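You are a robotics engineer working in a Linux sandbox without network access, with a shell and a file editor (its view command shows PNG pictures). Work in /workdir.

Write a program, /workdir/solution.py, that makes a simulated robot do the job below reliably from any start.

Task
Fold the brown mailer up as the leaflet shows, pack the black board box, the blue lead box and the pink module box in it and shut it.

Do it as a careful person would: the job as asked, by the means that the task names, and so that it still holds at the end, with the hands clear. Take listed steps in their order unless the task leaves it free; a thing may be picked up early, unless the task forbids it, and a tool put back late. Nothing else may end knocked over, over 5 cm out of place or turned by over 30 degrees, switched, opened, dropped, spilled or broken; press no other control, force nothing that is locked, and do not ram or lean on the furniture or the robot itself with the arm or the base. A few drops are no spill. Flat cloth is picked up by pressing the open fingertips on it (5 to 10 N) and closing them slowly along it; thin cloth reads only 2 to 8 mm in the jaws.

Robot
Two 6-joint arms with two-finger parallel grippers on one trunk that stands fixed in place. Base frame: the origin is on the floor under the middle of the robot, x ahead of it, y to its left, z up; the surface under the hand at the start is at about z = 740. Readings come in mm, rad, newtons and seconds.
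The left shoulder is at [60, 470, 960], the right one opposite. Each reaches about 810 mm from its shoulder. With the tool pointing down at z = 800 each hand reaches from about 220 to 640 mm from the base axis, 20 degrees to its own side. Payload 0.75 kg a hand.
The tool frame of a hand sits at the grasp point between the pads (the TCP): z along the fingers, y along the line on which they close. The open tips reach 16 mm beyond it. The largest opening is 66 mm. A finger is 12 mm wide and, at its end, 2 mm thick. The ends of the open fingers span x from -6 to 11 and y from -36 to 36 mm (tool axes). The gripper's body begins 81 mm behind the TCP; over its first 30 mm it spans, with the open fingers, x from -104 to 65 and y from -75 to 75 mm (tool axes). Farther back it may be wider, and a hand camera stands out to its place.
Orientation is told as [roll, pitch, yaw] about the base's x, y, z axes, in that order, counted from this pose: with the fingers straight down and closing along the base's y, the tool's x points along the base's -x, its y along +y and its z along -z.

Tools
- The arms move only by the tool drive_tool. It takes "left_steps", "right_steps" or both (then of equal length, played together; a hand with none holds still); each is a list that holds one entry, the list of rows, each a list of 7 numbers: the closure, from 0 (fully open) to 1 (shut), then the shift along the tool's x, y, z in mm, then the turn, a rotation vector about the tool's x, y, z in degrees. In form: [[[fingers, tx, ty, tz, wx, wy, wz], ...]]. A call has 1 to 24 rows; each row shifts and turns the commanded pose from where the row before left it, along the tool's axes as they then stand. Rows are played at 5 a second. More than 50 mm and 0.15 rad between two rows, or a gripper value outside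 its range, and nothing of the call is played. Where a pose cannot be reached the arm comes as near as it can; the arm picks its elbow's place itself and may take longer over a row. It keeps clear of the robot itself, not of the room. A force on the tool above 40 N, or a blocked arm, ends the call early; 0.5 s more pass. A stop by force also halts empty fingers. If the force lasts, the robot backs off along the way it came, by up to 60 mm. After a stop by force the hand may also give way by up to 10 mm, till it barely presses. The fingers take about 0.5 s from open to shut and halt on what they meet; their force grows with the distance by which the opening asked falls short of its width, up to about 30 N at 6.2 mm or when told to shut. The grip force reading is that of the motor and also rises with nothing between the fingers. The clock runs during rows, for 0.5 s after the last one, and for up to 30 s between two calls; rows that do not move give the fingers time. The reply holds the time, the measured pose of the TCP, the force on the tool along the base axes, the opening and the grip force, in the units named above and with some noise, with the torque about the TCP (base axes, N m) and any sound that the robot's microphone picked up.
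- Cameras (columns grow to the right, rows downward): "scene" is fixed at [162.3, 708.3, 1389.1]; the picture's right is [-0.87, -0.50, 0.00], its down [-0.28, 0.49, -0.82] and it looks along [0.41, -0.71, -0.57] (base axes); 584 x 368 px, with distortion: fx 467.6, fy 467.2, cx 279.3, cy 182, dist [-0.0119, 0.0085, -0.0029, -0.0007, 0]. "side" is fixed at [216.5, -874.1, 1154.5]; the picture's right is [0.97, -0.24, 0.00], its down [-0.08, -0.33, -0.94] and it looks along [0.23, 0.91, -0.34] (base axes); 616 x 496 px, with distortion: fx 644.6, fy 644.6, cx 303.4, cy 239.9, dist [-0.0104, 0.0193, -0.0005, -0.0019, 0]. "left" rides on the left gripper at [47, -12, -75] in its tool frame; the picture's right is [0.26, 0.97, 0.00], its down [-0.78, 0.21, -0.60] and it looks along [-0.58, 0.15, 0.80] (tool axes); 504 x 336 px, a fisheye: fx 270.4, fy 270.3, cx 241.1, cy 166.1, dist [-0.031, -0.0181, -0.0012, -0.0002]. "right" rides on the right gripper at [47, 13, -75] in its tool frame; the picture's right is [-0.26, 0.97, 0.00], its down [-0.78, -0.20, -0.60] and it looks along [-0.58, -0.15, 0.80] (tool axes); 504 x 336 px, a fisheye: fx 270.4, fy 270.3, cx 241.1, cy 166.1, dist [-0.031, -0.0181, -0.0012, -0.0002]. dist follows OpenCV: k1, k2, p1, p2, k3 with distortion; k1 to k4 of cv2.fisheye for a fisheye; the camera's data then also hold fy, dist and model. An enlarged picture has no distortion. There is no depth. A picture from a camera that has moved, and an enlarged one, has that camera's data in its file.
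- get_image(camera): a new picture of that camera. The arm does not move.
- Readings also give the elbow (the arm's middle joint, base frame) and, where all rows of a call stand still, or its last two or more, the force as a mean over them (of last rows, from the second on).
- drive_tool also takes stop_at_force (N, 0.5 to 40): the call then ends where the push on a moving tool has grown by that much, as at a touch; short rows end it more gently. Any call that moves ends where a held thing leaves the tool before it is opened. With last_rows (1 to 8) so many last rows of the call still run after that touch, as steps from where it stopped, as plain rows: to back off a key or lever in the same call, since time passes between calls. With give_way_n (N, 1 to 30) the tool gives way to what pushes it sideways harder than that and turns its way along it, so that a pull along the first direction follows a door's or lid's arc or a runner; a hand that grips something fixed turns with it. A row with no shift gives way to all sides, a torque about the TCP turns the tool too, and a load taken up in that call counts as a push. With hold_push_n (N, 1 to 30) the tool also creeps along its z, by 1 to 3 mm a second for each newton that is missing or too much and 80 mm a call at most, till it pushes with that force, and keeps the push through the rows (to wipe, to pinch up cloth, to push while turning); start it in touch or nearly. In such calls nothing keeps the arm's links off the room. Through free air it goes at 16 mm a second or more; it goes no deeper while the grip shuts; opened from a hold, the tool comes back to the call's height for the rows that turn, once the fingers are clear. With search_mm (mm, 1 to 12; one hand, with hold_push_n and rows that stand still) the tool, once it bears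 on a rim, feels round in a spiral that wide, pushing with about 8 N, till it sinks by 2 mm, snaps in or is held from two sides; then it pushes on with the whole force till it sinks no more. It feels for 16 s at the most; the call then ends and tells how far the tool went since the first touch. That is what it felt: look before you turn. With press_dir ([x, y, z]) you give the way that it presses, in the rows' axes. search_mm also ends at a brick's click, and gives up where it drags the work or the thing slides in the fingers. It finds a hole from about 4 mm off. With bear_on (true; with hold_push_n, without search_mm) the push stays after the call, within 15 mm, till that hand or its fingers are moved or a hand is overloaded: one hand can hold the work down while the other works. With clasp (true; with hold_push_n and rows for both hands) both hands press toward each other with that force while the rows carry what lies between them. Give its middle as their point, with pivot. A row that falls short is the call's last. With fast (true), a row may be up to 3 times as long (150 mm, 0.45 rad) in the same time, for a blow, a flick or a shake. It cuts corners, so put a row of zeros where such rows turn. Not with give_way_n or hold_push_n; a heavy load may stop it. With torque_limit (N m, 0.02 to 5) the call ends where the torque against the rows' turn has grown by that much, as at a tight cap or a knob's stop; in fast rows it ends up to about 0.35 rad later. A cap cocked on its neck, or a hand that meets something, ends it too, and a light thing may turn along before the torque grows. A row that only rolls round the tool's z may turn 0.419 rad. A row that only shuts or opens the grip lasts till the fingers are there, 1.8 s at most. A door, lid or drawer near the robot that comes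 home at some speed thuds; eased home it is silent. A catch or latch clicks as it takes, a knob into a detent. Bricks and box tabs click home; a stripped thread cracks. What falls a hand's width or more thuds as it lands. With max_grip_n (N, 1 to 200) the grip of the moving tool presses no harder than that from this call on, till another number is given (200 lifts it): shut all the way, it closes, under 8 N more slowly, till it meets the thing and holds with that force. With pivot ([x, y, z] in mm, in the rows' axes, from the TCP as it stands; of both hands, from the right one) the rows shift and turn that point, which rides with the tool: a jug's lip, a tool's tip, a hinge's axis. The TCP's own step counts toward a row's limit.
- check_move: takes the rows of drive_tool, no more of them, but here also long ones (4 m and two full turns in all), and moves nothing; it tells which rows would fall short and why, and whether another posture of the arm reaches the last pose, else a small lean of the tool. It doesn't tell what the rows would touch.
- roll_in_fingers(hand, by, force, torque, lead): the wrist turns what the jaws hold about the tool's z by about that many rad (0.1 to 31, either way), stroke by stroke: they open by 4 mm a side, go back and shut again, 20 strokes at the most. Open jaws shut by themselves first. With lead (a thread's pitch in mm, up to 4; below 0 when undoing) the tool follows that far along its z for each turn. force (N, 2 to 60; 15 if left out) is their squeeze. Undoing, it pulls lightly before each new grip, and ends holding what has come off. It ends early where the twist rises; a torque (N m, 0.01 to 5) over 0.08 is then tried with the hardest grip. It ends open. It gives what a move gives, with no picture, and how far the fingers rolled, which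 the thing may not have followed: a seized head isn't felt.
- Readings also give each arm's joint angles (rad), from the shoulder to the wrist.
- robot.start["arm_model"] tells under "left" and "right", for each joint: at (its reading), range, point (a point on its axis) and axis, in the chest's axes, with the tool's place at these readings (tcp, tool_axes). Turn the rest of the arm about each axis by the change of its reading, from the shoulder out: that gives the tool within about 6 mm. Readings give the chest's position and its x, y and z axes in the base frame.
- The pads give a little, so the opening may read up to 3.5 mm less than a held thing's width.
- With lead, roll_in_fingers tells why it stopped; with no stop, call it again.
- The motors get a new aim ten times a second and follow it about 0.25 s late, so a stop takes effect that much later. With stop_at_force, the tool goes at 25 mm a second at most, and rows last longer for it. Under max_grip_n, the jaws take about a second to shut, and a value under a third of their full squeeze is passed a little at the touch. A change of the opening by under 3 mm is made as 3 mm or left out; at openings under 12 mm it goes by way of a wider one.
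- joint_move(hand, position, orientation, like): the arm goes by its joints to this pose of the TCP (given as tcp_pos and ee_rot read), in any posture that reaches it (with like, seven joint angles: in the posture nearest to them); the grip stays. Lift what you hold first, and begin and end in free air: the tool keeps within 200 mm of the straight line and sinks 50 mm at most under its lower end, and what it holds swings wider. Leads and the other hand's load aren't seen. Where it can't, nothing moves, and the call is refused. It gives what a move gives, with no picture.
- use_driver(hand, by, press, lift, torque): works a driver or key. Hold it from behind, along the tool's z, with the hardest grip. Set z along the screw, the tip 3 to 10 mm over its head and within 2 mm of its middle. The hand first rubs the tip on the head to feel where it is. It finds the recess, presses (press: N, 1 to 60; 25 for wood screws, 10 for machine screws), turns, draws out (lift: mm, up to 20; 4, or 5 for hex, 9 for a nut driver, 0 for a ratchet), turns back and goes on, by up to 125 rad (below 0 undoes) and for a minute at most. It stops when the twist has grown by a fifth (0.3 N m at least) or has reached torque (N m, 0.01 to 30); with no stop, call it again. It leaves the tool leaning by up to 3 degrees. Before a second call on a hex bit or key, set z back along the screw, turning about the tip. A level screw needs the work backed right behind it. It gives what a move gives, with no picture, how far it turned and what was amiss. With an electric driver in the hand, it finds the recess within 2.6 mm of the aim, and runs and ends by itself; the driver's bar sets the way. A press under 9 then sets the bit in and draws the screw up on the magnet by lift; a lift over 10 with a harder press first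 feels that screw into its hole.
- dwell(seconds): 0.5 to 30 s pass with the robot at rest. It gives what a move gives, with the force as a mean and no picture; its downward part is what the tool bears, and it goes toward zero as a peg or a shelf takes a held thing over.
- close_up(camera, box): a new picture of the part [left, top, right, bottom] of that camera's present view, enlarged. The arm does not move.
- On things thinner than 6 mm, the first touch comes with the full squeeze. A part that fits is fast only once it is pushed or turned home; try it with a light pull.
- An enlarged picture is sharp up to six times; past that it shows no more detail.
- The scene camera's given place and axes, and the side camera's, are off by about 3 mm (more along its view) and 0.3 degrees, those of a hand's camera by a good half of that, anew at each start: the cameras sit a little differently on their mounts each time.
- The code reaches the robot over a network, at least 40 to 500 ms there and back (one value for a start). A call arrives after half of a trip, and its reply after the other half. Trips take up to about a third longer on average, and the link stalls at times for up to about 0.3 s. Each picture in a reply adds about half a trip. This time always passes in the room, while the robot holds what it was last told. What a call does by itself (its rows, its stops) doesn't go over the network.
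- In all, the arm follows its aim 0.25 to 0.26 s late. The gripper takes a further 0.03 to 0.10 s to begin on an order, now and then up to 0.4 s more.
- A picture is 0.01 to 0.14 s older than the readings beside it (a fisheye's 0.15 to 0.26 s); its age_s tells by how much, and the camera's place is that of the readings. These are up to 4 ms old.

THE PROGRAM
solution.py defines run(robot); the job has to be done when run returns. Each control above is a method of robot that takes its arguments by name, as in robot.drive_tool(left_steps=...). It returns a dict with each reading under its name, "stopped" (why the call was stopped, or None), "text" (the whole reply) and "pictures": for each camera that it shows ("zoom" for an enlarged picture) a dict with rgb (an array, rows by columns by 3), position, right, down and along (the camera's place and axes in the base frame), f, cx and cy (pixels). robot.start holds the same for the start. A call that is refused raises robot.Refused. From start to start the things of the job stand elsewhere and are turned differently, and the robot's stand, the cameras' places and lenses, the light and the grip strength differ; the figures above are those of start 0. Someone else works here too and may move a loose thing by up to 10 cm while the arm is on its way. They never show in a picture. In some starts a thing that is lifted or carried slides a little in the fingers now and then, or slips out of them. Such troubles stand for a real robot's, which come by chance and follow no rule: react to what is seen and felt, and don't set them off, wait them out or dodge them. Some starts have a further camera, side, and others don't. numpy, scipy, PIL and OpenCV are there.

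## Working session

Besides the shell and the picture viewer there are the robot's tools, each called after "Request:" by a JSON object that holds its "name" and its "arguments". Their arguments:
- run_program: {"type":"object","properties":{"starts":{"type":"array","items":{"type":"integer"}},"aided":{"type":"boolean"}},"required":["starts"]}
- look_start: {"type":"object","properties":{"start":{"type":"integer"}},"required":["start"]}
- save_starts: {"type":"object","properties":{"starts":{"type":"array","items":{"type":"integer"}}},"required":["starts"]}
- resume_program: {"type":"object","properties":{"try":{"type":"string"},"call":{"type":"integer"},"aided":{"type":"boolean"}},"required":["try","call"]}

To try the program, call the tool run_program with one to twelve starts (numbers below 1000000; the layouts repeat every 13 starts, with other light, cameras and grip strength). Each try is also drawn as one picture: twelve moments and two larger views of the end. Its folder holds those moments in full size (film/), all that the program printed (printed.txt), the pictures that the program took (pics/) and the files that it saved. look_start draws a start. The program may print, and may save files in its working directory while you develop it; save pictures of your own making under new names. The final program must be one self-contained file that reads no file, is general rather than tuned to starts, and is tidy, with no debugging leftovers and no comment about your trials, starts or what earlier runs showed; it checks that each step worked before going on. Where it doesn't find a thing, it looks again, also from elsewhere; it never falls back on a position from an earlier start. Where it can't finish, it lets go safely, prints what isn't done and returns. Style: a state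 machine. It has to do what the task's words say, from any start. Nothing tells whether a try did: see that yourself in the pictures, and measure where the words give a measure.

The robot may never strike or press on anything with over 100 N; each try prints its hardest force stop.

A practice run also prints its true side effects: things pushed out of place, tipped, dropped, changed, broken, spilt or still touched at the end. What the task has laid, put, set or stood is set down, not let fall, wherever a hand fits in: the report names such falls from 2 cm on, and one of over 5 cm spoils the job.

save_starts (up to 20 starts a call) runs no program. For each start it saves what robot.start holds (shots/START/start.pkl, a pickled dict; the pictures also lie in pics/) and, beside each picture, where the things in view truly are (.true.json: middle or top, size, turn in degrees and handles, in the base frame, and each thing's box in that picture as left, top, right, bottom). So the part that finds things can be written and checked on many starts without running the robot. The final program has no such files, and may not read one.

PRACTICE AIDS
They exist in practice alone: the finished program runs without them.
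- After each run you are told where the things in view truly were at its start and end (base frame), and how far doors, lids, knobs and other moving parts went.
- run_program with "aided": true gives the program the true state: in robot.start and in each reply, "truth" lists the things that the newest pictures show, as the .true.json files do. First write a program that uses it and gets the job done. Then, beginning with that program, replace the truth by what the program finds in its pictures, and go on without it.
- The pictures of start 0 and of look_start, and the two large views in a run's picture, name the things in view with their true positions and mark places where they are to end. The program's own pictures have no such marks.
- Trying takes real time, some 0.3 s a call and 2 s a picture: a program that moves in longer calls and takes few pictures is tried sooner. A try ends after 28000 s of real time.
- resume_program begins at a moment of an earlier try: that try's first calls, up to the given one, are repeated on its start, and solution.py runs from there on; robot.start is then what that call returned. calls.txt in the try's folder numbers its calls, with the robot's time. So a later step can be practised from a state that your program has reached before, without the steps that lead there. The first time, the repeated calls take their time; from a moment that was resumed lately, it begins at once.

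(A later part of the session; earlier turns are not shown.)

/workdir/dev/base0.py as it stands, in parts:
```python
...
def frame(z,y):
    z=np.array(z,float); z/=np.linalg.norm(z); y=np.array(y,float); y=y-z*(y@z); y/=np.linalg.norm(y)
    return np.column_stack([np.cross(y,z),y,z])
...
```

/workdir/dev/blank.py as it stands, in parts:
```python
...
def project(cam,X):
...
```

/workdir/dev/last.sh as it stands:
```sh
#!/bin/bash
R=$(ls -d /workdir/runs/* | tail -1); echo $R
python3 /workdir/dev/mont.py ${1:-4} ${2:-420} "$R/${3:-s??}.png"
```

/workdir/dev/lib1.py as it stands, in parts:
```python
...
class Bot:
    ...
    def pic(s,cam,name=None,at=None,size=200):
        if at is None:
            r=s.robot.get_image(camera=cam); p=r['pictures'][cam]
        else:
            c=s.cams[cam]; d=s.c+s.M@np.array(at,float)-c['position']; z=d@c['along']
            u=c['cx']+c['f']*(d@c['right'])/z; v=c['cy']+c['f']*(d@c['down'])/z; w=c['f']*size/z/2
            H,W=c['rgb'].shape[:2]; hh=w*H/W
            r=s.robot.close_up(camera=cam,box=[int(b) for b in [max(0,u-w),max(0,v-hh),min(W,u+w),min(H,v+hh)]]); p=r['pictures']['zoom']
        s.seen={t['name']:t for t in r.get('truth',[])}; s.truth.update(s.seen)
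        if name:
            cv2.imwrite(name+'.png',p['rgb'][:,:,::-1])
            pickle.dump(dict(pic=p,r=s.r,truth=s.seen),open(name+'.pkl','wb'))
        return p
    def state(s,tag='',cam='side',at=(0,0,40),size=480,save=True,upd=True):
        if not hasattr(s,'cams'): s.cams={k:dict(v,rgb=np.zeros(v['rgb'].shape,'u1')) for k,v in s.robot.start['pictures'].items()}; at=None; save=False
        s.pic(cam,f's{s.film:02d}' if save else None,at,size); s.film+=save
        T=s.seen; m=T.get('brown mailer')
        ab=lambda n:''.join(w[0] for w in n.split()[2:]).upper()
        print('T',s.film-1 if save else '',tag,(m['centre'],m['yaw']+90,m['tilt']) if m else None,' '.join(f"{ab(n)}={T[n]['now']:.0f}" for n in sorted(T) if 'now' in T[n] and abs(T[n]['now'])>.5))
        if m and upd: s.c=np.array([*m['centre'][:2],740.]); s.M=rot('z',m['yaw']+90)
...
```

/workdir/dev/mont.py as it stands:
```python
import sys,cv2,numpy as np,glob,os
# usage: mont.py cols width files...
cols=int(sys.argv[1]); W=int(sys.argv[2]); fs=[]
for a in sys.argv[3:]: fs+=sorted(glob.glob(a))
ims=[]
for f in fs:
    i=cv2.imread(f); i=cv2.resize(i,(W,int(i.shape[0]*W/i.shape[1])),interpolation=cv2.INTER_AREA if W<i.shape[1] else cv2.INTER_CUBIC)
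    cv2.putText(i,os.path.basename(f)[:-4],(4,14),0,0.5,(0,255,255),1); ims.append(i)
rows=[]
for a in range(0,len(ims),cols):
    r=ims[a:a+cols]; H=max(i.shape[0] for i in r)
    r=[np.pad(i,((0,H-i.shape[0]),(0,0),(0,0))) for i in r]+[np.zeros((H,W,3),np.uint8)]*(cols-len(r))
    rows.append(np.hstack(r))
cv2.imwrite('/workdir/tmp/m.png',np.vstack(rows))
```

```bash
cd /workdir; dev/last.sh 5 340; head -8 $(ls -d runs/* | tail -1)/printed.txt
```

```text
/workdir/runs/012_start0
T   ([376.0, -58.0, 741.0], 12.0, 0) 
T   ([374.0, -57.0, 741.0], 10.0, 0) RFE=65
T  rel ([374.0, -57.0, 741.0], 10.0, 0) RFE=30
T   ([374.0, -56.0, 741.0], 11.0, 0) RFE=30 RIW=63 RWT=8
T  rel ([374.0, -56.0, 741.0], 11.0, 0) RFE=30 RIW=29
MARK a 23
  100 r [-78.4 -99.1  37.3] e [ 1.6 -0.4  0.4] F [ 0.4 -0.6 -2.5] gap 0.0
T 0  ([375.0, -56.0, 741.0], 11.0, 0) RFE=92 RIW=29
```

View /workdir/tmp/m.png

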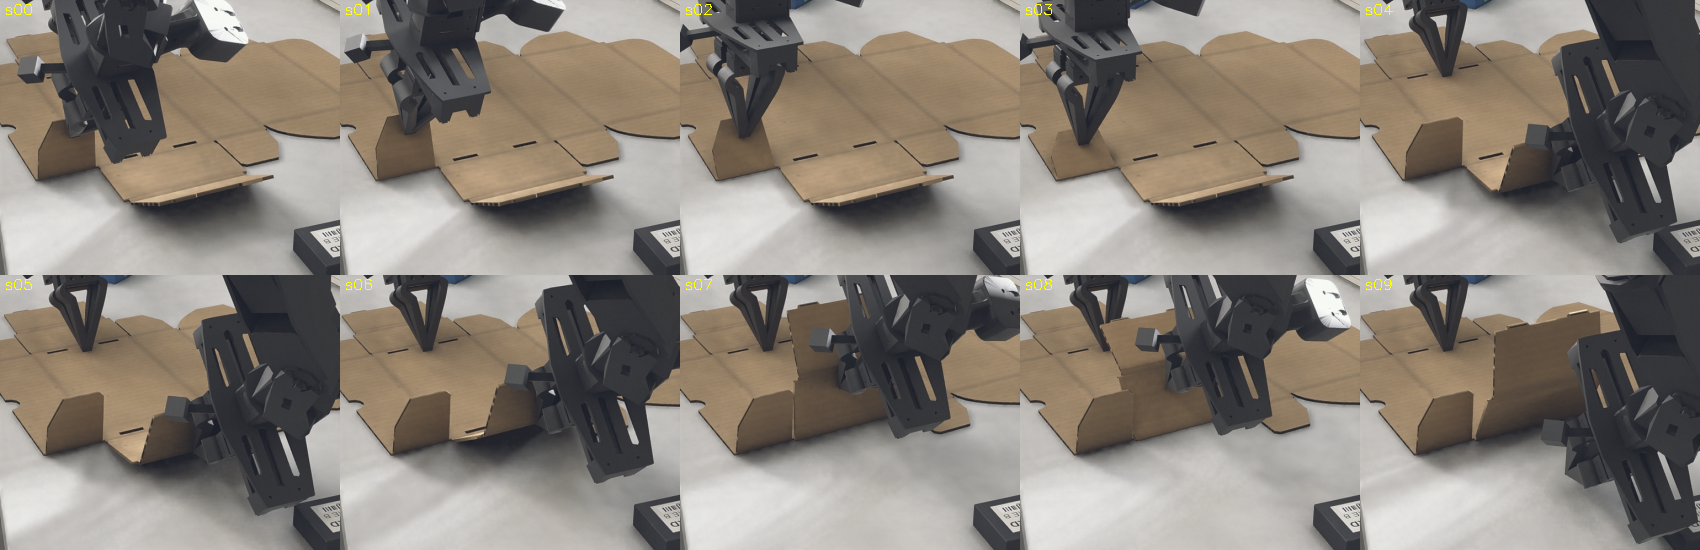

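```bash
cd /workdir; cat > tmp/top.py <<'E'
import sys; sys.path.insert(0,'dev')
from blank import *; import pickle
def top(p,z,S=0.5):
    xs=np.arange(950,50,-1/S); ys=np.arange(560,-620,-1/S); X,Y=np.meshgrid(xs,ys,indexing='ij')
    uv=project(p,np.stack([X,Y,X*0+z],-1)).astype('f4')
    im=cv2.remap(p['rgb'],uv[...,0],uv[...,1],1)[:,:,::-1].copy()
    im=np.clip(im*1.4,0,255).astype('u1')
    for x in range(100,950,100):
        cv2.putText(im,str(x),(0,int((950-x)*S)),0,.35,(0,0,255))
        for y in range(-600,560,100): cv2.circle(im,(int((560-y)*S),int((950-x)*S)),1,(0,0,255),-1)
    cv2.line(im,(int(560*S),0),(int(560*S),10),(0,255,0))
    return im
ims=[]
for i,c,z in [(0,'scene',740),(3,'side',740),(12,'scene',740),(10,'scene',740),(7,'scene',740),(5,'scene',740),(11,'scene',833),(11,'side',833),(10,'side',833)]:
    p=pickle.load(open(f'shots/{i}/start.pkl','rb'))['pictures'][c]; im=top(p,z); cv2.putText(im,f'{i} {c} {z}',(40,14),0,.5,(0,255,255)); ims.append(im)
cv2.imwrite('tmp/m.png',np.vstack([np.hstack(ims[k:k+3]) for k in (0,3,6)]))
E
python3 tmp/top.py
```

```text
(no output)
```

View /workdir/tmp/m.png

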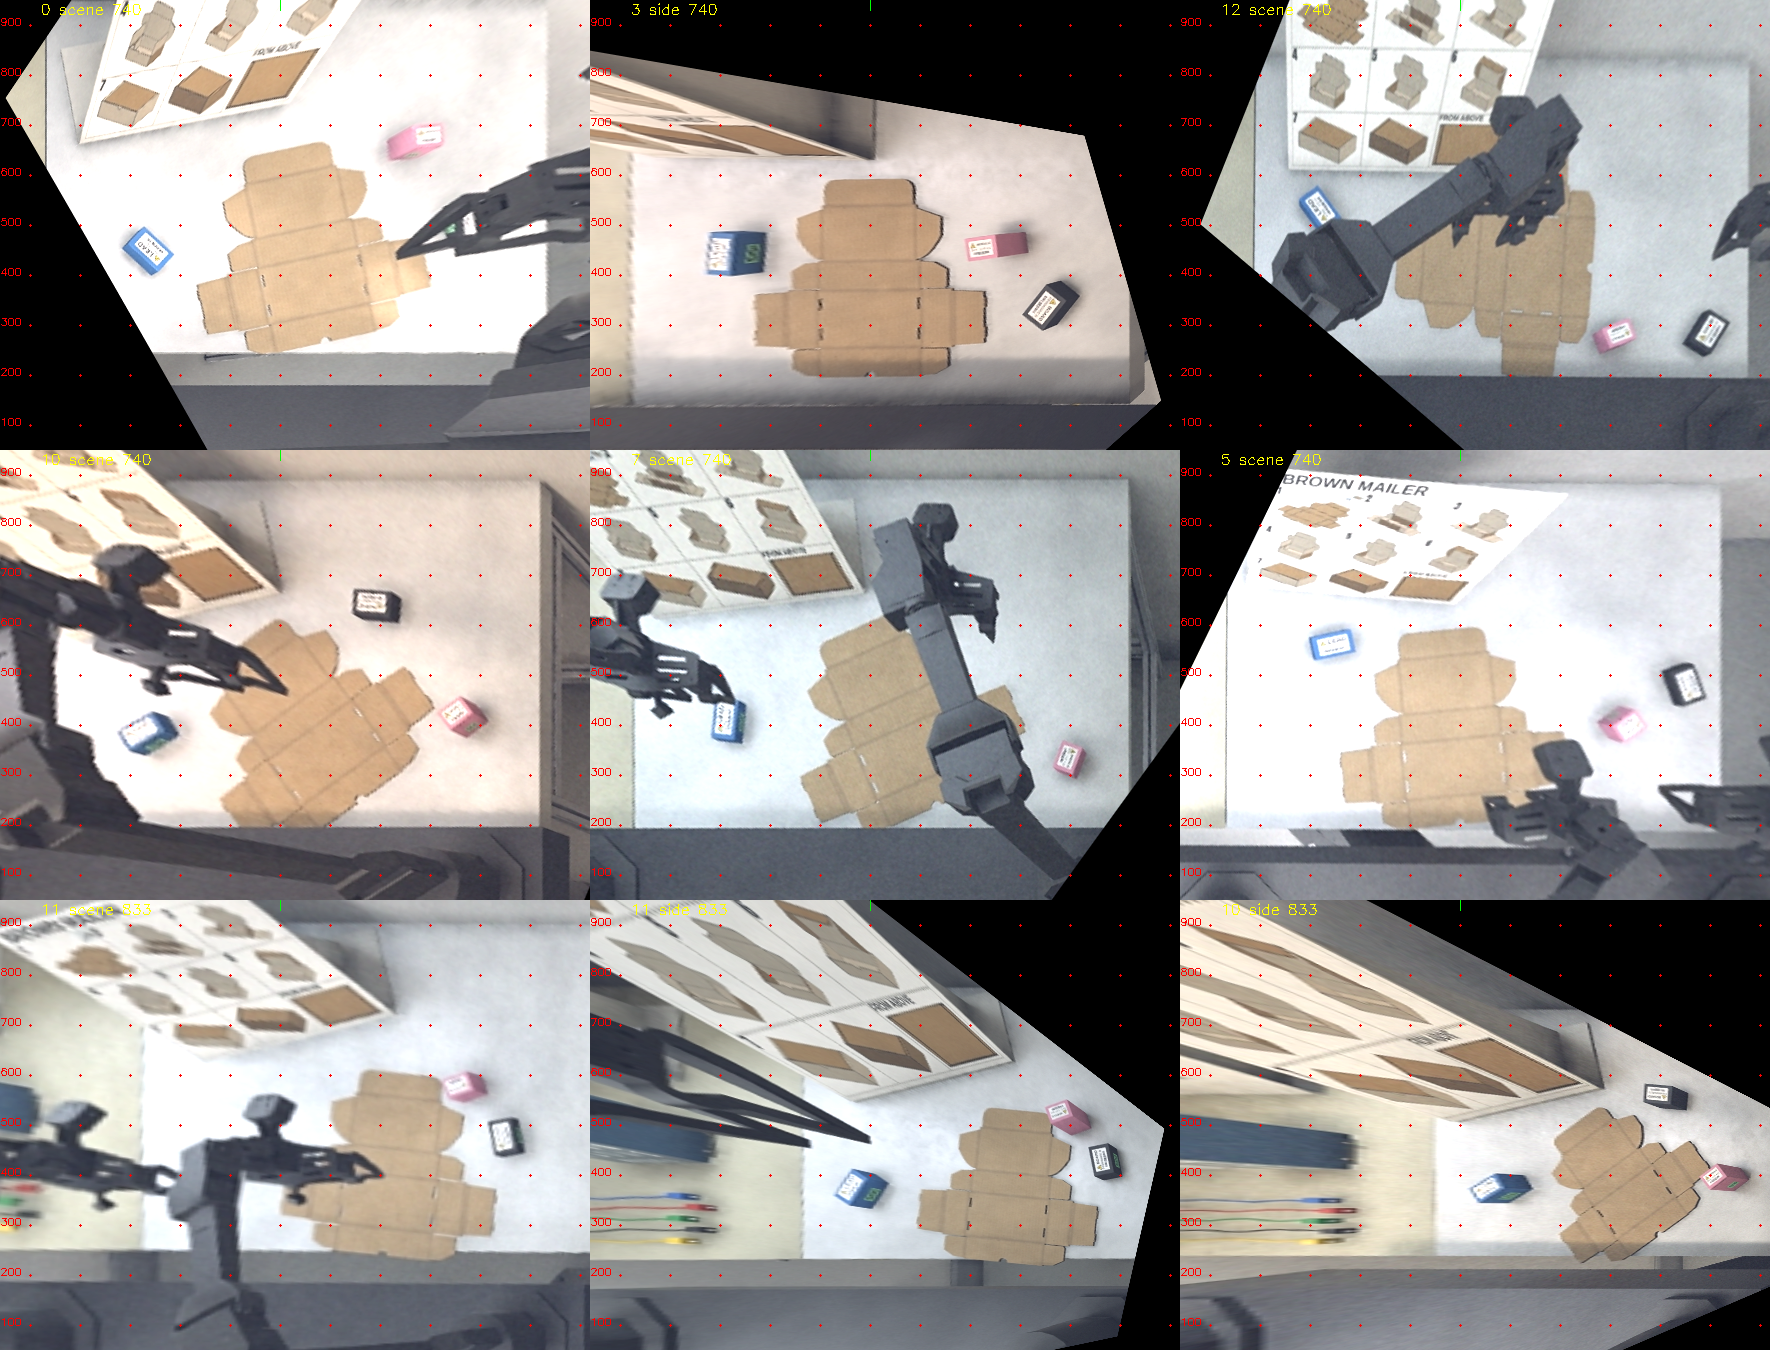

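```bash
cd /workdir; mkdir -p parts; cat > parts/10_geometry.py <<'E'
import cv2
import numpy as np
from scipy.optimize import least_squares
from scipy.spatial.transform import Rotation

HANDS = ("left", "right")
SIGN = {"left": 1, "right": -1}
TABLE = 740.0
UP = np.array([0.0, 0.0, 1.0])
DOWNWARD = np.diag([-1.0, 1.0, -1.0])


# ---------------------------------------------------------------- geometry

def unit(v):
    v = np.asarray(v, float)
    return v / (np.linalg.norm(v, axis=-1, keepdims=True) + 1e-12)


def sind(a):
    return np.sin(np.radians(a))


def cosd(a):
    return np.cos(np.radians(a))


def wrap(a, period=360.0):
    return (a + period / 2) % period - period / 2


def from_rotvec(v):
    t = np.linalg.norm(v)
    if t < 1e-12:
        return np.eye(3)
    x, y, z = np.asarray(v) / t
    k = np.array([[0, -z, y], [z, 0, -x], [-y, x, 0]])
    return np.eye(3) + np.sin(t) * k + (1 - np.cos(t)) * k @ k


def to_rotvec(m):
    return Rotation.from_matrix(m).as_rotvec()


def turn(axis, degrees):
    return from_rotvec(unit(axis) * np.radians(degrees))


def attitude(yaw=0.0, tilt=0.0, toward=0.0):
    """Tool axes: fingers down, turned by yaw, then swung by tilt toward a bearing."""
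    return turn([sind(toward), -cosd(toward), 0], tilt) @ turn(UP, yaw) @ DOWNWARD


class Kinematics:
    """The six turning joints of one arm, from robot.start["arm_model"]."""

    JOINTS = [0, 1, 3, 4, 5, 6]

    def __init__(self, start, hand):
        model = start["arm_model"][hand]
        chest = np.array([0.0, 0.0, round(start["chest position"][2])])
        self.home = np.array(model["at"])[self.JOINTS]
        self.limits = np.array(model["range"])[self.JOINTS]
        self.points = np.array(model["point"])[self.JOINTS] + chest
        self.axes = unit(np.array(model["axis"])[self.JOINTS])
        self.tcp = np.array(model["tcp"]) + chest
        self.tool = Rotation.from_matrix(np.array(model["tool_axes"]).T).as_matrix()

    def chain(self, q):
        """TCP, tool axes, and each joint's point and axis."""
        rot, shift, points, axes = np.eye(3), np.zeros(3), [], []
        for point, axis, angle in zip(self.points, self.axes, q - self.home):
            points.append(rot @ point + shift)
            axes.append(rot @ axis)
            step = from_rotvec(axis * angle)
            shift = shift + rot @ (point - step @ point)
            rot = rot @ step
        return rot @ self.tcp + shift, rot @ self.tool, np.array(points), np.array(axes)

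    def forward(self, q):
        return self.chain(q)[:2]

    def inverse(self, p, rot, q):
        """The joint angles nearest to q for a pose, and the miss in mm."""
        q = np.array(q, float)
        for _ in range(40):
            here, axes_now, points, axes = self.chain(q)
            miss = np.r_[p - here, 200 * to_rotvec(rot @ axes_now.T)]
            if np.abs(miss).max() < 0.02:
                break
            jac = np.vstack([np.cross(axes, here - points).T, 200 * axes.T])
            step = np.linalg.solve(jac.T @ jac + 4 * np.eye(6), jac.T @ miss)
            step *= min(1.0, 0.4 / (np.abs(step).max() + 1e-12))
            q = np.clip(q + step, self.limits[:, 0] + 0.03, self.limits[:, 1] - 0.03)
        return q, float(np.linalg.norm(miss))


# ---------------------------------------------------------------- the mailer
# Its frame lies on the table under the middle of the floor panel: u toward the
# lid, v to the left, z up. Panels are given as they lie in the flat blank.

CARD = 3.0
WALL_U, WALL_V, WALL_H = 56.5, 103.2, 58.0
EAR_V, RIM_V, INNER_V, EDGE_V = 100.0, 161.4, 168.0, 225.0
LID_U, TUCK_U, WING_V = 114.5, 224.5, 91.5


def mirrored(half):
    return half + [(u, -v) for u, v in half[::-1] if v]


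def make_panels():
    """name: (parent, a point of the crease, its axis, outline)."""
    panels = {
        "floor": (None, None, None, mirrored([(-WALL_U, WALL_V), (WALL_U, WALL_V)])),
        "front": ("floor", (-WALL_U, 0), (0, 1), mirrored(
            [(-104, 0), (-107, 7.4), (-114.5, 10.5), (-114.5, 100.5), (-WALL_U, 100.5)])),
        "back": ("floor", (WALL_U, 0), (0, -1), mirrored([(WALL_U, 100.5), (LID_U, 100.5)])),
        "lid": ("back", (LID_U, 0), (0, -1), mirrored([(LID_U, 93), (225.5, 93)])),
        "tuck": ("lid", (TUCK_U, 0), (0, -1), mirrored(
            [(TUCK_U, 88.5), (255, 88.5), (263, 87), (270.5, 82), (275.5, 75), (277, 66)])),
    }
    ear = [(59.5, EAR_V), (59.5, 149), (64, 153), (97, 153), (111, 128), (112.5, EAR_V)]
    wing = [(116, WING_V), (116, 95), (122, 108), (132, 120), (146, 132), (162, 141),
            (201, 141), (218.5, WING_V)]
    for side, s in SIGN.items():
        for name, parent, crease, outline in (
                ("front ear", "front", EAR_V, [(-u, v) for u, v in ear]),
                ("back ear", "back", EAR_V, ear),
                ("wing", "lid", WING_V, wing),
                ("outer", "floor", WALL_V,
                 [(-57.5, WALL_V), (-57.5, RIM_V + 1), (57.5, RIM_V + 1), (57.5, WALL_V)]),
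                ("rim", side + " outer", RIM_V,
                 [(-54, RIM_V), (-54, INNER_V), (54, INNER_V), (54, RIM_V)]),
                ("inner", side + " rim", INNER_V,
                 [(-54, INNER_V), (-51.5, EDGE_V), (-40, EDGE_V), (-38, 228), (-21, 228),
                  (-19, EDGE_V), (19, EDGE_V), (21, 228), (38, 228), (40, EDGE_V),
                  (51.5, EDGE_V), (54, INNER_V)])):
            panels[f"{side} {name}"] = (
                parent, (0, s * crease), (s, 0), [(u, s * v) for u, v in outline])
    return panels


PANELS = make_panels()
CREASES = [name for name in PANELS if name != "floor"]


def border_samples(outline, step=5.0):
    """Points along an outline and the outward normals there."""
    poly = np.array(outline, float)
    nxt = np.roll(poly, -1, 0)
    sense = np.sign((poly[:, 0] * nxt[:, 1] - poly[:, 1] * nxt[:, 0]).sum())
    points, normals = [], []
    for a, b in zip(poly, nxt):
        length = np.linalg.norm(b - a)
        if length < 8:
            continue
        t = (b - a) / length
        n = max(1, int((length - 3) // step))
        for d in (np.arange(n) + 0.5) / n * (length - 3) + 1.5:
            points.append([*(a + t * d), CARD / 2])
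            normals.append([sense * t[1], -sense * t[0], 0])
    return np.array(points), np.array(normals)


def dense_outline(outline, step=12.0):
    poly = np.array(outline, float)
    pieces = [np.linspace(a, b, int(np.linalg.norm(b - a) // step) + 1, endpoint=False)
              for a, b in zip(poly, np.roll(poly, -1, 0))]
    flat = np.vstack(pieces)
    return np.c_[flat, np.full(len(flat), CARD / 2)]


BORDERS = {name: border_samples(panel[3]) for name, panel in PANELS.items()}
OUTLINES = {name: dense_outline(panel[3]) for name, panel in PANELS.items()}


class Mailer:
    """Where the mailer lies and how far each crease is folded, in mm and degrees."""

    def __init__(self, x, y, heading, angles=None, z=TABLE):
        self.x, self.y, self.z, self.heading = x, y, z, heading
        self.angles = dict(angles or dict.fromkeys(CREASES, 0.0))

    @property
    def origin(self):
        return np.array([self.x, self.y, self.z])

    @property
    def axes(self):
        return turn(UP, self.heading)

    def to_base(self, p):
        return self.origin + np.asarray(p, float) @ self.axes.T

    def to_local(self, p):
        return (np.asarray(p, float) - self.origin) @ self.axes

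    def changed(self, keys=(), steps=()):
        """A copy with steps added to its place or to its creases."""
        other = Mailer(self.x, self.y, self.heading, self.angles, self.z)
        for key, step in zip(keys, steps):
            if key in other.angles:
                other.angles[key] += step
            else:
                setattr(other, key, getattr(other, key) + step)
        return other

    def supposing(self, angles):
        other = self.changed()
        other.angles.update(angles)
        return other

    def frames(self):
        """For each panel the rotation and shift that take blank points to the base frame."""
        frames = {"floor": (self.axes, self.origin)}
        for name in CREASES:
            parent, point, axis, _ = PANELS[name]
            rot, shift = frames[parent]
            fold = turn([*axis, 0], self.angles[name])
            point = np.array([*point, CARD / 2])
            frames[name] = (rot @ fold, shift + rot @ (point - fold @ point))
        return frames

E
cat > parts/20_vision.py <<'E'

# ---------------------------------------------------------------- pictures

def project(cam, points):
    """Pixels of base-frame points; points that the lens cannot see land far outside."""
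    d = np.asarray(points, float) - cam["position"]
    x, y, z = d @ cam["right"], d @ cam["down"], d @ cam["along"]
    k = cam.get("dist")
    if cam.get("model") == "fisheye":
        r = np.hypot(x, y) + 1e-9
        t = np.minimum(np.arctan2(r, z), 1.5)
        scale = t * (1 + k[0] * t**2 + k[1] * t**4 + k[2] * t**6 + k[3] * t**8) / r
        scale = np.where(t > 1.2, scale * (1 + 10 * (t - 1.2)), scale)
        a, b = x * scale, y * scale
    else:
        z = np.maximum(z, 1.0)
        a, b = np.clip(x / z, -3, 3), np.clip(y / z, -3, 3)
        if k is not None:
            r2 = np.minimum(a * a + b * b, 1.5)
            radial = 1 + k[0] * r2 + k[1] * r2**2 + k[4] * r2**3
            a, b = (a * radial + 2 * k[2] * a * b + k[3] * (r2 + 2 * a * a),
                    b * radial + k[2] * (r2 + 2 * b * b) + 2 * k[3] * a * b)
    return np.stack([cam["cx"] + cam["f"] * a, cam["cy"] + cam.get("fy", cam["f"]) * b], -1)


def moved_camera(cam, rot, shift):
    """The camera after the rigid motion p -> rot p + shift."""
    moved = {key: rot @ cam[key] for key in ("right", "down", "along")}
    return dict(cam, position=rot @ cam["position"] + shift, **moved)


def nudged_camera(cam, nudge):
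    """The camera shifted (mm) and turned (degrees) in its own axes."""
    axes = np.column_stack([cam["right"], cam["down"], cam["along"]])
    rot = from_rotvec(axes @ np.radians(nudge[3:]))
    return moved_camera(cam, rot, cam["position"] + axes @ nudge[:3] - rot @ cam["position"])


def sample(image, pixels):
    pixels = pixels.astype(np.float32)
    return cv2.remap(image, pixels[..., 0], pixels[..., 1], cv2.INTER_LINEAR,
                     borderValue=(np.nan,) * 4)


def table_grid(step, xs=(150, 780), ys=(-600, 460), z=TABLE):
    x, y = np.meshgrid(np.arange(*xs, step), np.arange(*ys, step), indexing="ij")
    return np.stack([x, y, np.full(x.shape, z)], -1).astype(float)


def table_colour(cam):
    """The colour that the bare table top has in a picture, or None if it shows too little."""
    seen = sample(cam["rgb"].astype(np.float32),
                  project(cam, table_grid(10, (250, 620), (-480, 380)))).reshape(-1, 3)
    seen = seen[np.isfinite(seen).all(1)]
    if len(seen) < 60:
        return None
    return np.median(seen[seen[:, 2] >= np.percentile(seen[:, 2], 80)], 0) + 1


def balanced(cam, white):
    return cv2.GaussianBlur(cam["rgb"].astype(np.float32), (0, 0), 0.6) / np.float32(white)


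def brownness(colours):
    return (colours[..., 0] - colours[..., 2]) / (colours.sum(-1) + 0.06)


def is_card(colours):
    total = colours.sum(-1) + 0.06
    green = (2 * colours[..., 1] - colours[..., 0] - colours[..., 2]) / total
    return (brownness(colours) > 0.075) & (np.abs(green) < 0.075) & (total > 0.35)


def is_table(colours):
    return (np.abs(brownness(colours)) < 0.04) & (colours.mean(-1) > 0.55)


def find_blank(views):
    """Match the flat blank's shape with a top view of the table; gives it and a score to 1."""
    step, half = 5.0, 62
    grid = table_grid(step)
    votes, count = np.zeros(grid.shape[:2]), np.zeros(grid.shape[:2])
    for cam in views:
        colours = sample(cam["colours"], project(cam, grid))
        card, table = is_card(colours), is_table(colours)
        votes += card * 1.0 - table
        count += card | table
    votes = cv2.copyMakeBorder((votes / np.maximum(count, 1)).astype(np.float32),
                               half, half, half, half, cv2.BORDER_CONSTANT, value=0)
    best = (-1.0, None)
    for heading in range(-180, 180, 3):
        shape = np.zeros((2 * half + 1,) * 2, np.uint8)
        for outline in OUTLINES.values():
            cells = (outline @ turn(UP, heading).T)[:, 1::-1] / step + half
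            cv2.fillPoly(shape, [np.round(cells * 8).astype(np.int32)], 1, shift=3)
        pattern = 2.0 * shape - cv2.dilate(shape, np.ones((11, 11), np.uint8))
        match = cv2.matchTemplate(votes, pattern.astype(np.float32), cv2.TM_CCORR)
        match /= np.abs(pattern).sum()
        i, j = np.unravel_index(match.argmax(), match.shape)
        if match[i, j] > best[0]:
            best = (float(match[i, j]), Mailer(grid[i, j, 0], grid[i, j, 1], float(heading)))
    return best[1], best[0]


def silhouette(cam, mailer, names=PANELS):
    mask = np.zeros(cam["rgb"].shape[:2], np.uint8)
    frames = mailer.frames()
    for name in names:
        rot, shift = frames[name]
        for face in (-CARD / 2, 0, CARD / 2):
            pixels = project(cam, (OUTLINES[name] + face * UP) @ rot.T + shift)
            cv2.fillPoly(mask, [np.round(pixels * 8).astype(np.int32)], 1, shift=3)
    return mask


class Contour:
    """Points of the mailer's outline in one picture, with the pixels where they are found."""

    def __init__(self, cam, mailer, reach_mm):
        frames, mask = mailer.frames(), silhouette(cam, mailer).astype(np.float32)
        names, points, pixels, normals = [], [], [], []
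        for name, (rot, shift) in frames.items():
            flat, outward = BORDERS[name]
            place = flat @ rot.T + shift
            here = project(cam, place)
            along = unit(project(cam, place + np.cross(UP, outward) @ rot.T) - here)
            normal = along[:, ::-1] * [1, -1]
            normal *= np.sign(((project(cam, place + outward @ rot.T) - here) * normal)
                              .sum(1))[:, None]
            face = np.sign(((project(cam, place + rot[:, 2]) - here) * normal).sum(1))
            flat = flat + CARD / 2 * face[:, None] * UP
            here = project(cam, flat @ rot.T + shift)
            beyond = here[:, None] + normal[:, None] * np.array([2.5, 5.0])[:, None]
            keep = sample(mask, beyond).sum(1) < 0.2
            names += [name] * int(keep.sum())
            points.append(flat[keep])
            pixels.append(here[keep])
            normals.append(normal[keep])
        self.names, self.points = np.array(names, str), np.vstack(points)
        self.found, self.normals = np.vstack(pixels), np.vstack(normals)
        self.scale = np.ones(len(names))
        if names:
            self.search(cam, mailer, reach_mm)

    def search(self, cam, mailer, reach_mm):
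        """Look along each normal for the step from card to something light and not brown."""
        self.scale = np.linalg.norm(self.places(mailer.frames()) - cam["position"], axis=1) / cam["f"]
        reach = np.clip(reach_mm / self.scale, 2.5, 45)
        gap = int(np.clip(2 * CARD / np.median(self.scale), 5, 16))
        offsets = np.arange(-np.ceil(reach.max()) - gap, np.ceil(reach.max()) + gap + 0.1, 0.5)
        colours = sample(cam["colours"],
                         self.found[:, None] + self.normals[:, None] * offsets[:, None])
        brown, light = brownness(colours), colours[..., 2]
        mid = np.arange(2 * gap, len(offsets) - 2 * gap)
        inside = np.minimum(brown[:, mid - 2 * gap], brown[:, mid - gap - 2])
        outside = np.maximum(brown[:, mid + 4], brown[:, mid + gap + 2])
        valid = ((inside - outside > 0.05) & (outside < 0.06) & (outside > -0.06)
                 & (np.minimum(light[:, mid + 4], light[:, mid + gap + 2]) > 0.4)
                 & (np.abs(offsets[mid]) <= reach[:, None]))
        rise = np.nan_to_num(light[:, mid + 1] - light[:, mid - 1])
        score = np.where(valid, rise * (1 - 0.3 * np.abs(offsets[mid]) / reach[:, None]), 0)
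        best = np.clip(score.argmax(1), 1, len(mid) - 2)
        rows = np.arange(len(best))
        a, b, c = (rise[rows, best + k] for k in (-1, 0, 1))
        fine = np.clip((c - a) / (2 * np.maximum(2 * b - a - c, 1e-6)), -1, 1)
        self.found = self.found + self.normals * (offsets[mid][best] + fine / 2)[:, None]
        keep = score[rows, best] > 0.03
        for field in ("names", "points", "found", "normals", "scale"):
            setattr(self, field, getattr(self, field)[keep])

    def places(self, frames):
        places = np.empty_like(self.points)
        for name in set(self.names):
            rot, shift = frames[name]
            chosen = self.names == name
            places[chosen] = self.points[chosen] @ rot.T + shift
        return places

    def misses(self, cam, frames):
        """How far the model's points lie from the found edges, in mm."""
        off = project(cam, self.places(frames)) - self.found
        return (off * self.normals).sum(1) * self.scale


def fit_contours(model, spreads, reaches, start=None):
    """Fit parameters x, of known spreads about zero, where model(x) gives (cameras, mailer).

    Gives x, its standard errors and the number of outline points that agree with it."""
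    spreads = np.asarray(spreads, float)
    x = np.zeros(len(spreads)) if start is None else np.array(start, float)
    prior = np.diag(spreads**-2)
    for reach in reaches:
        cams, mailer = model(x)
        contours = [Contour(cam, mailer, reach) for cam in cams]

        def misses(y):
            cams, mailer = model(y)
            frames = mailer.frames()
            return np.concatenate([c.misses(cam, frames) for c, cam in zip(contours, cams)])

        miss = misses(x)
        jac = np.stack([(misses(x + 0.05 * e) - miss) / 0.05 for e in np.eye(len(x))], 1)
        soft = max(0.7, reach / 4)
        move = np.zeros(len(x))
        for _ in range(8):
            weight = 0.25 / (soft**2 + (miss + jac @ move)**2)
            normal = jac.T @ (jac * weight[:, None]) + prior
            move = -np.linalg.solve(normal, jac.T @ (weight * miss) + prior @ x)
        x = x + move
    agree = int((np.abs(miss + jac @ move) < 1.5).sum())
    return x, np.sqrt(np.diag(np.linalg.inv(normal))), agree

E
cat > tmp/t1.py <<'E'
exec(open('parts/10_geometry.py').read()+open('parts/20_vision.py').read())
import pickle,json,glob,time
np.set_printoptions(precision=1,suppress=True,linewidth=160)
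for i in range(13):
    d=pickle.load(open(f'shots/{i}/start.pkl','rb')); t=[t for t in json.load(open(f'shots/{i}/pics/000_scene.true.json'))['things'] if t['name']=='brown mailer'][0]
    V={}
    for c,p in d['pictures'].items():
        w=table_colour(p)
        if w is not None: V[c]=dict(p,colours=balanced(p,w))
    out=[]
    for use in (['scene','side','left','right'],['scene','left','right']):
        t0=time.time(); m,s=find_blank([V[c] for c in use if c in V]); t1=time.time()
        fx=[V[c] for c in use if c in('scene','side')]; K=('x','y','heading')
        x,sd,n=fit_contours(lambda x:(fx,m.changed(K,x)),[15,15,5],[15,8,4,3]); m2=m.changed(K,x)
        out+=[round(s,2),np.array([m.x,m.y,m.heading-90])-[*t['centre'][:2],t['yaw']],np.array([m2.x,m2.y,m2.heading-90])-[*t['centre'][:2],t['yaw']],n,'|']
    print(i,*out,round(t1-t0,1),round(time.time()-t1,1))
E
python3 tmp/t1.py
```

```text
0 0.9 [4. 3. 0.] [ 3.1 -4.9 -0. ] 284 | 0.91 [ 4. -7.  0.] [ 2.7 -5.8  0. ] 219 | 0.3 0.1
1 0.86 [-3.  5.  0.] [ 0.8 10.9 -0.2] 139 | 0.67 [-3.  5.  0.] [ 2.5 11.   0.1] 131 | 0.3 0.0
2 0.82 [-1.  3. -1.] [-0.4  5.7 -0.1] 200 | 0.76 [ 4.  8. -4.] [ 0.6 -6.4 -0.2] 146 | 0.4 0.1
3 0.89 [ 6. 16. -1.] [ 4.9 13.9 -0.1] 151 | 0.86 [11. 16. -1.] [ 5.9 14.3 -0. ] 147 | 0.4 0.0
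4 0.84 [ 2. -1.  0.] [ 0.8 -4.   0.6] 298 | 0.84 [  2. -11.   0.] [ 1.  -4.3  0.6] 243 | 0.4 0.1
5 0.86 [-2.  1.  0.] [-0.3  3.8 -0.6] 190 | 0.79 [-2.  6. -3.] [-5.7 -0.7 -0.5] 156 | 0.4 0.1
6 0.9 [ 1.  4. -2.] [-1.4  1.3  0. ] 324 | 0.74 [ 1. -1. -2.] [0.8 0.1 0.4] 129 | 0.3 0.0
7 0.86 [-4.  4.  0.] [-2.4  3.4  0. ] 295 | 0.76 [-4.  4.  0.] [-2.   2.4  0.1] 155 | 0.3 0.1
8 0.81 [  3. -12.   3.] [-2.2 -7.1  0.3] 240 | 0.83 [ -2. -12.   0.] [-2.3 -7.4  0.3] 239 | 0.2 0.1
9 0.87 [ 1.  0. -1.] [-1.   6.  -0.2] 259 | 0.89 [-4.  5. -1.] [-1.3  6.5 -0.2] 218 | 0.3 0.1
10 0.89 [-5.  6.  0.] [-5.7  4.5 -0.2] 259 | 0.83 [-10.   6.   0.] [-6.9  4.1 -0.1] 171 | 0.2 0.1
11 0.82 [0. 4. 0.] [-4.2  2.5  0.4] 227 | 0.82 [10. -6.  0.] [ 7.4 -8.8  0.1] 122 | 0.3 0.1
12 0.82 [ 1. -8.  1.] [ 4.2 -3.1  0.4] 257 | 0.67 [-4. -3.  1.] [-6.3 -6.2 -0. ] 143 | 0.4 0.1
```

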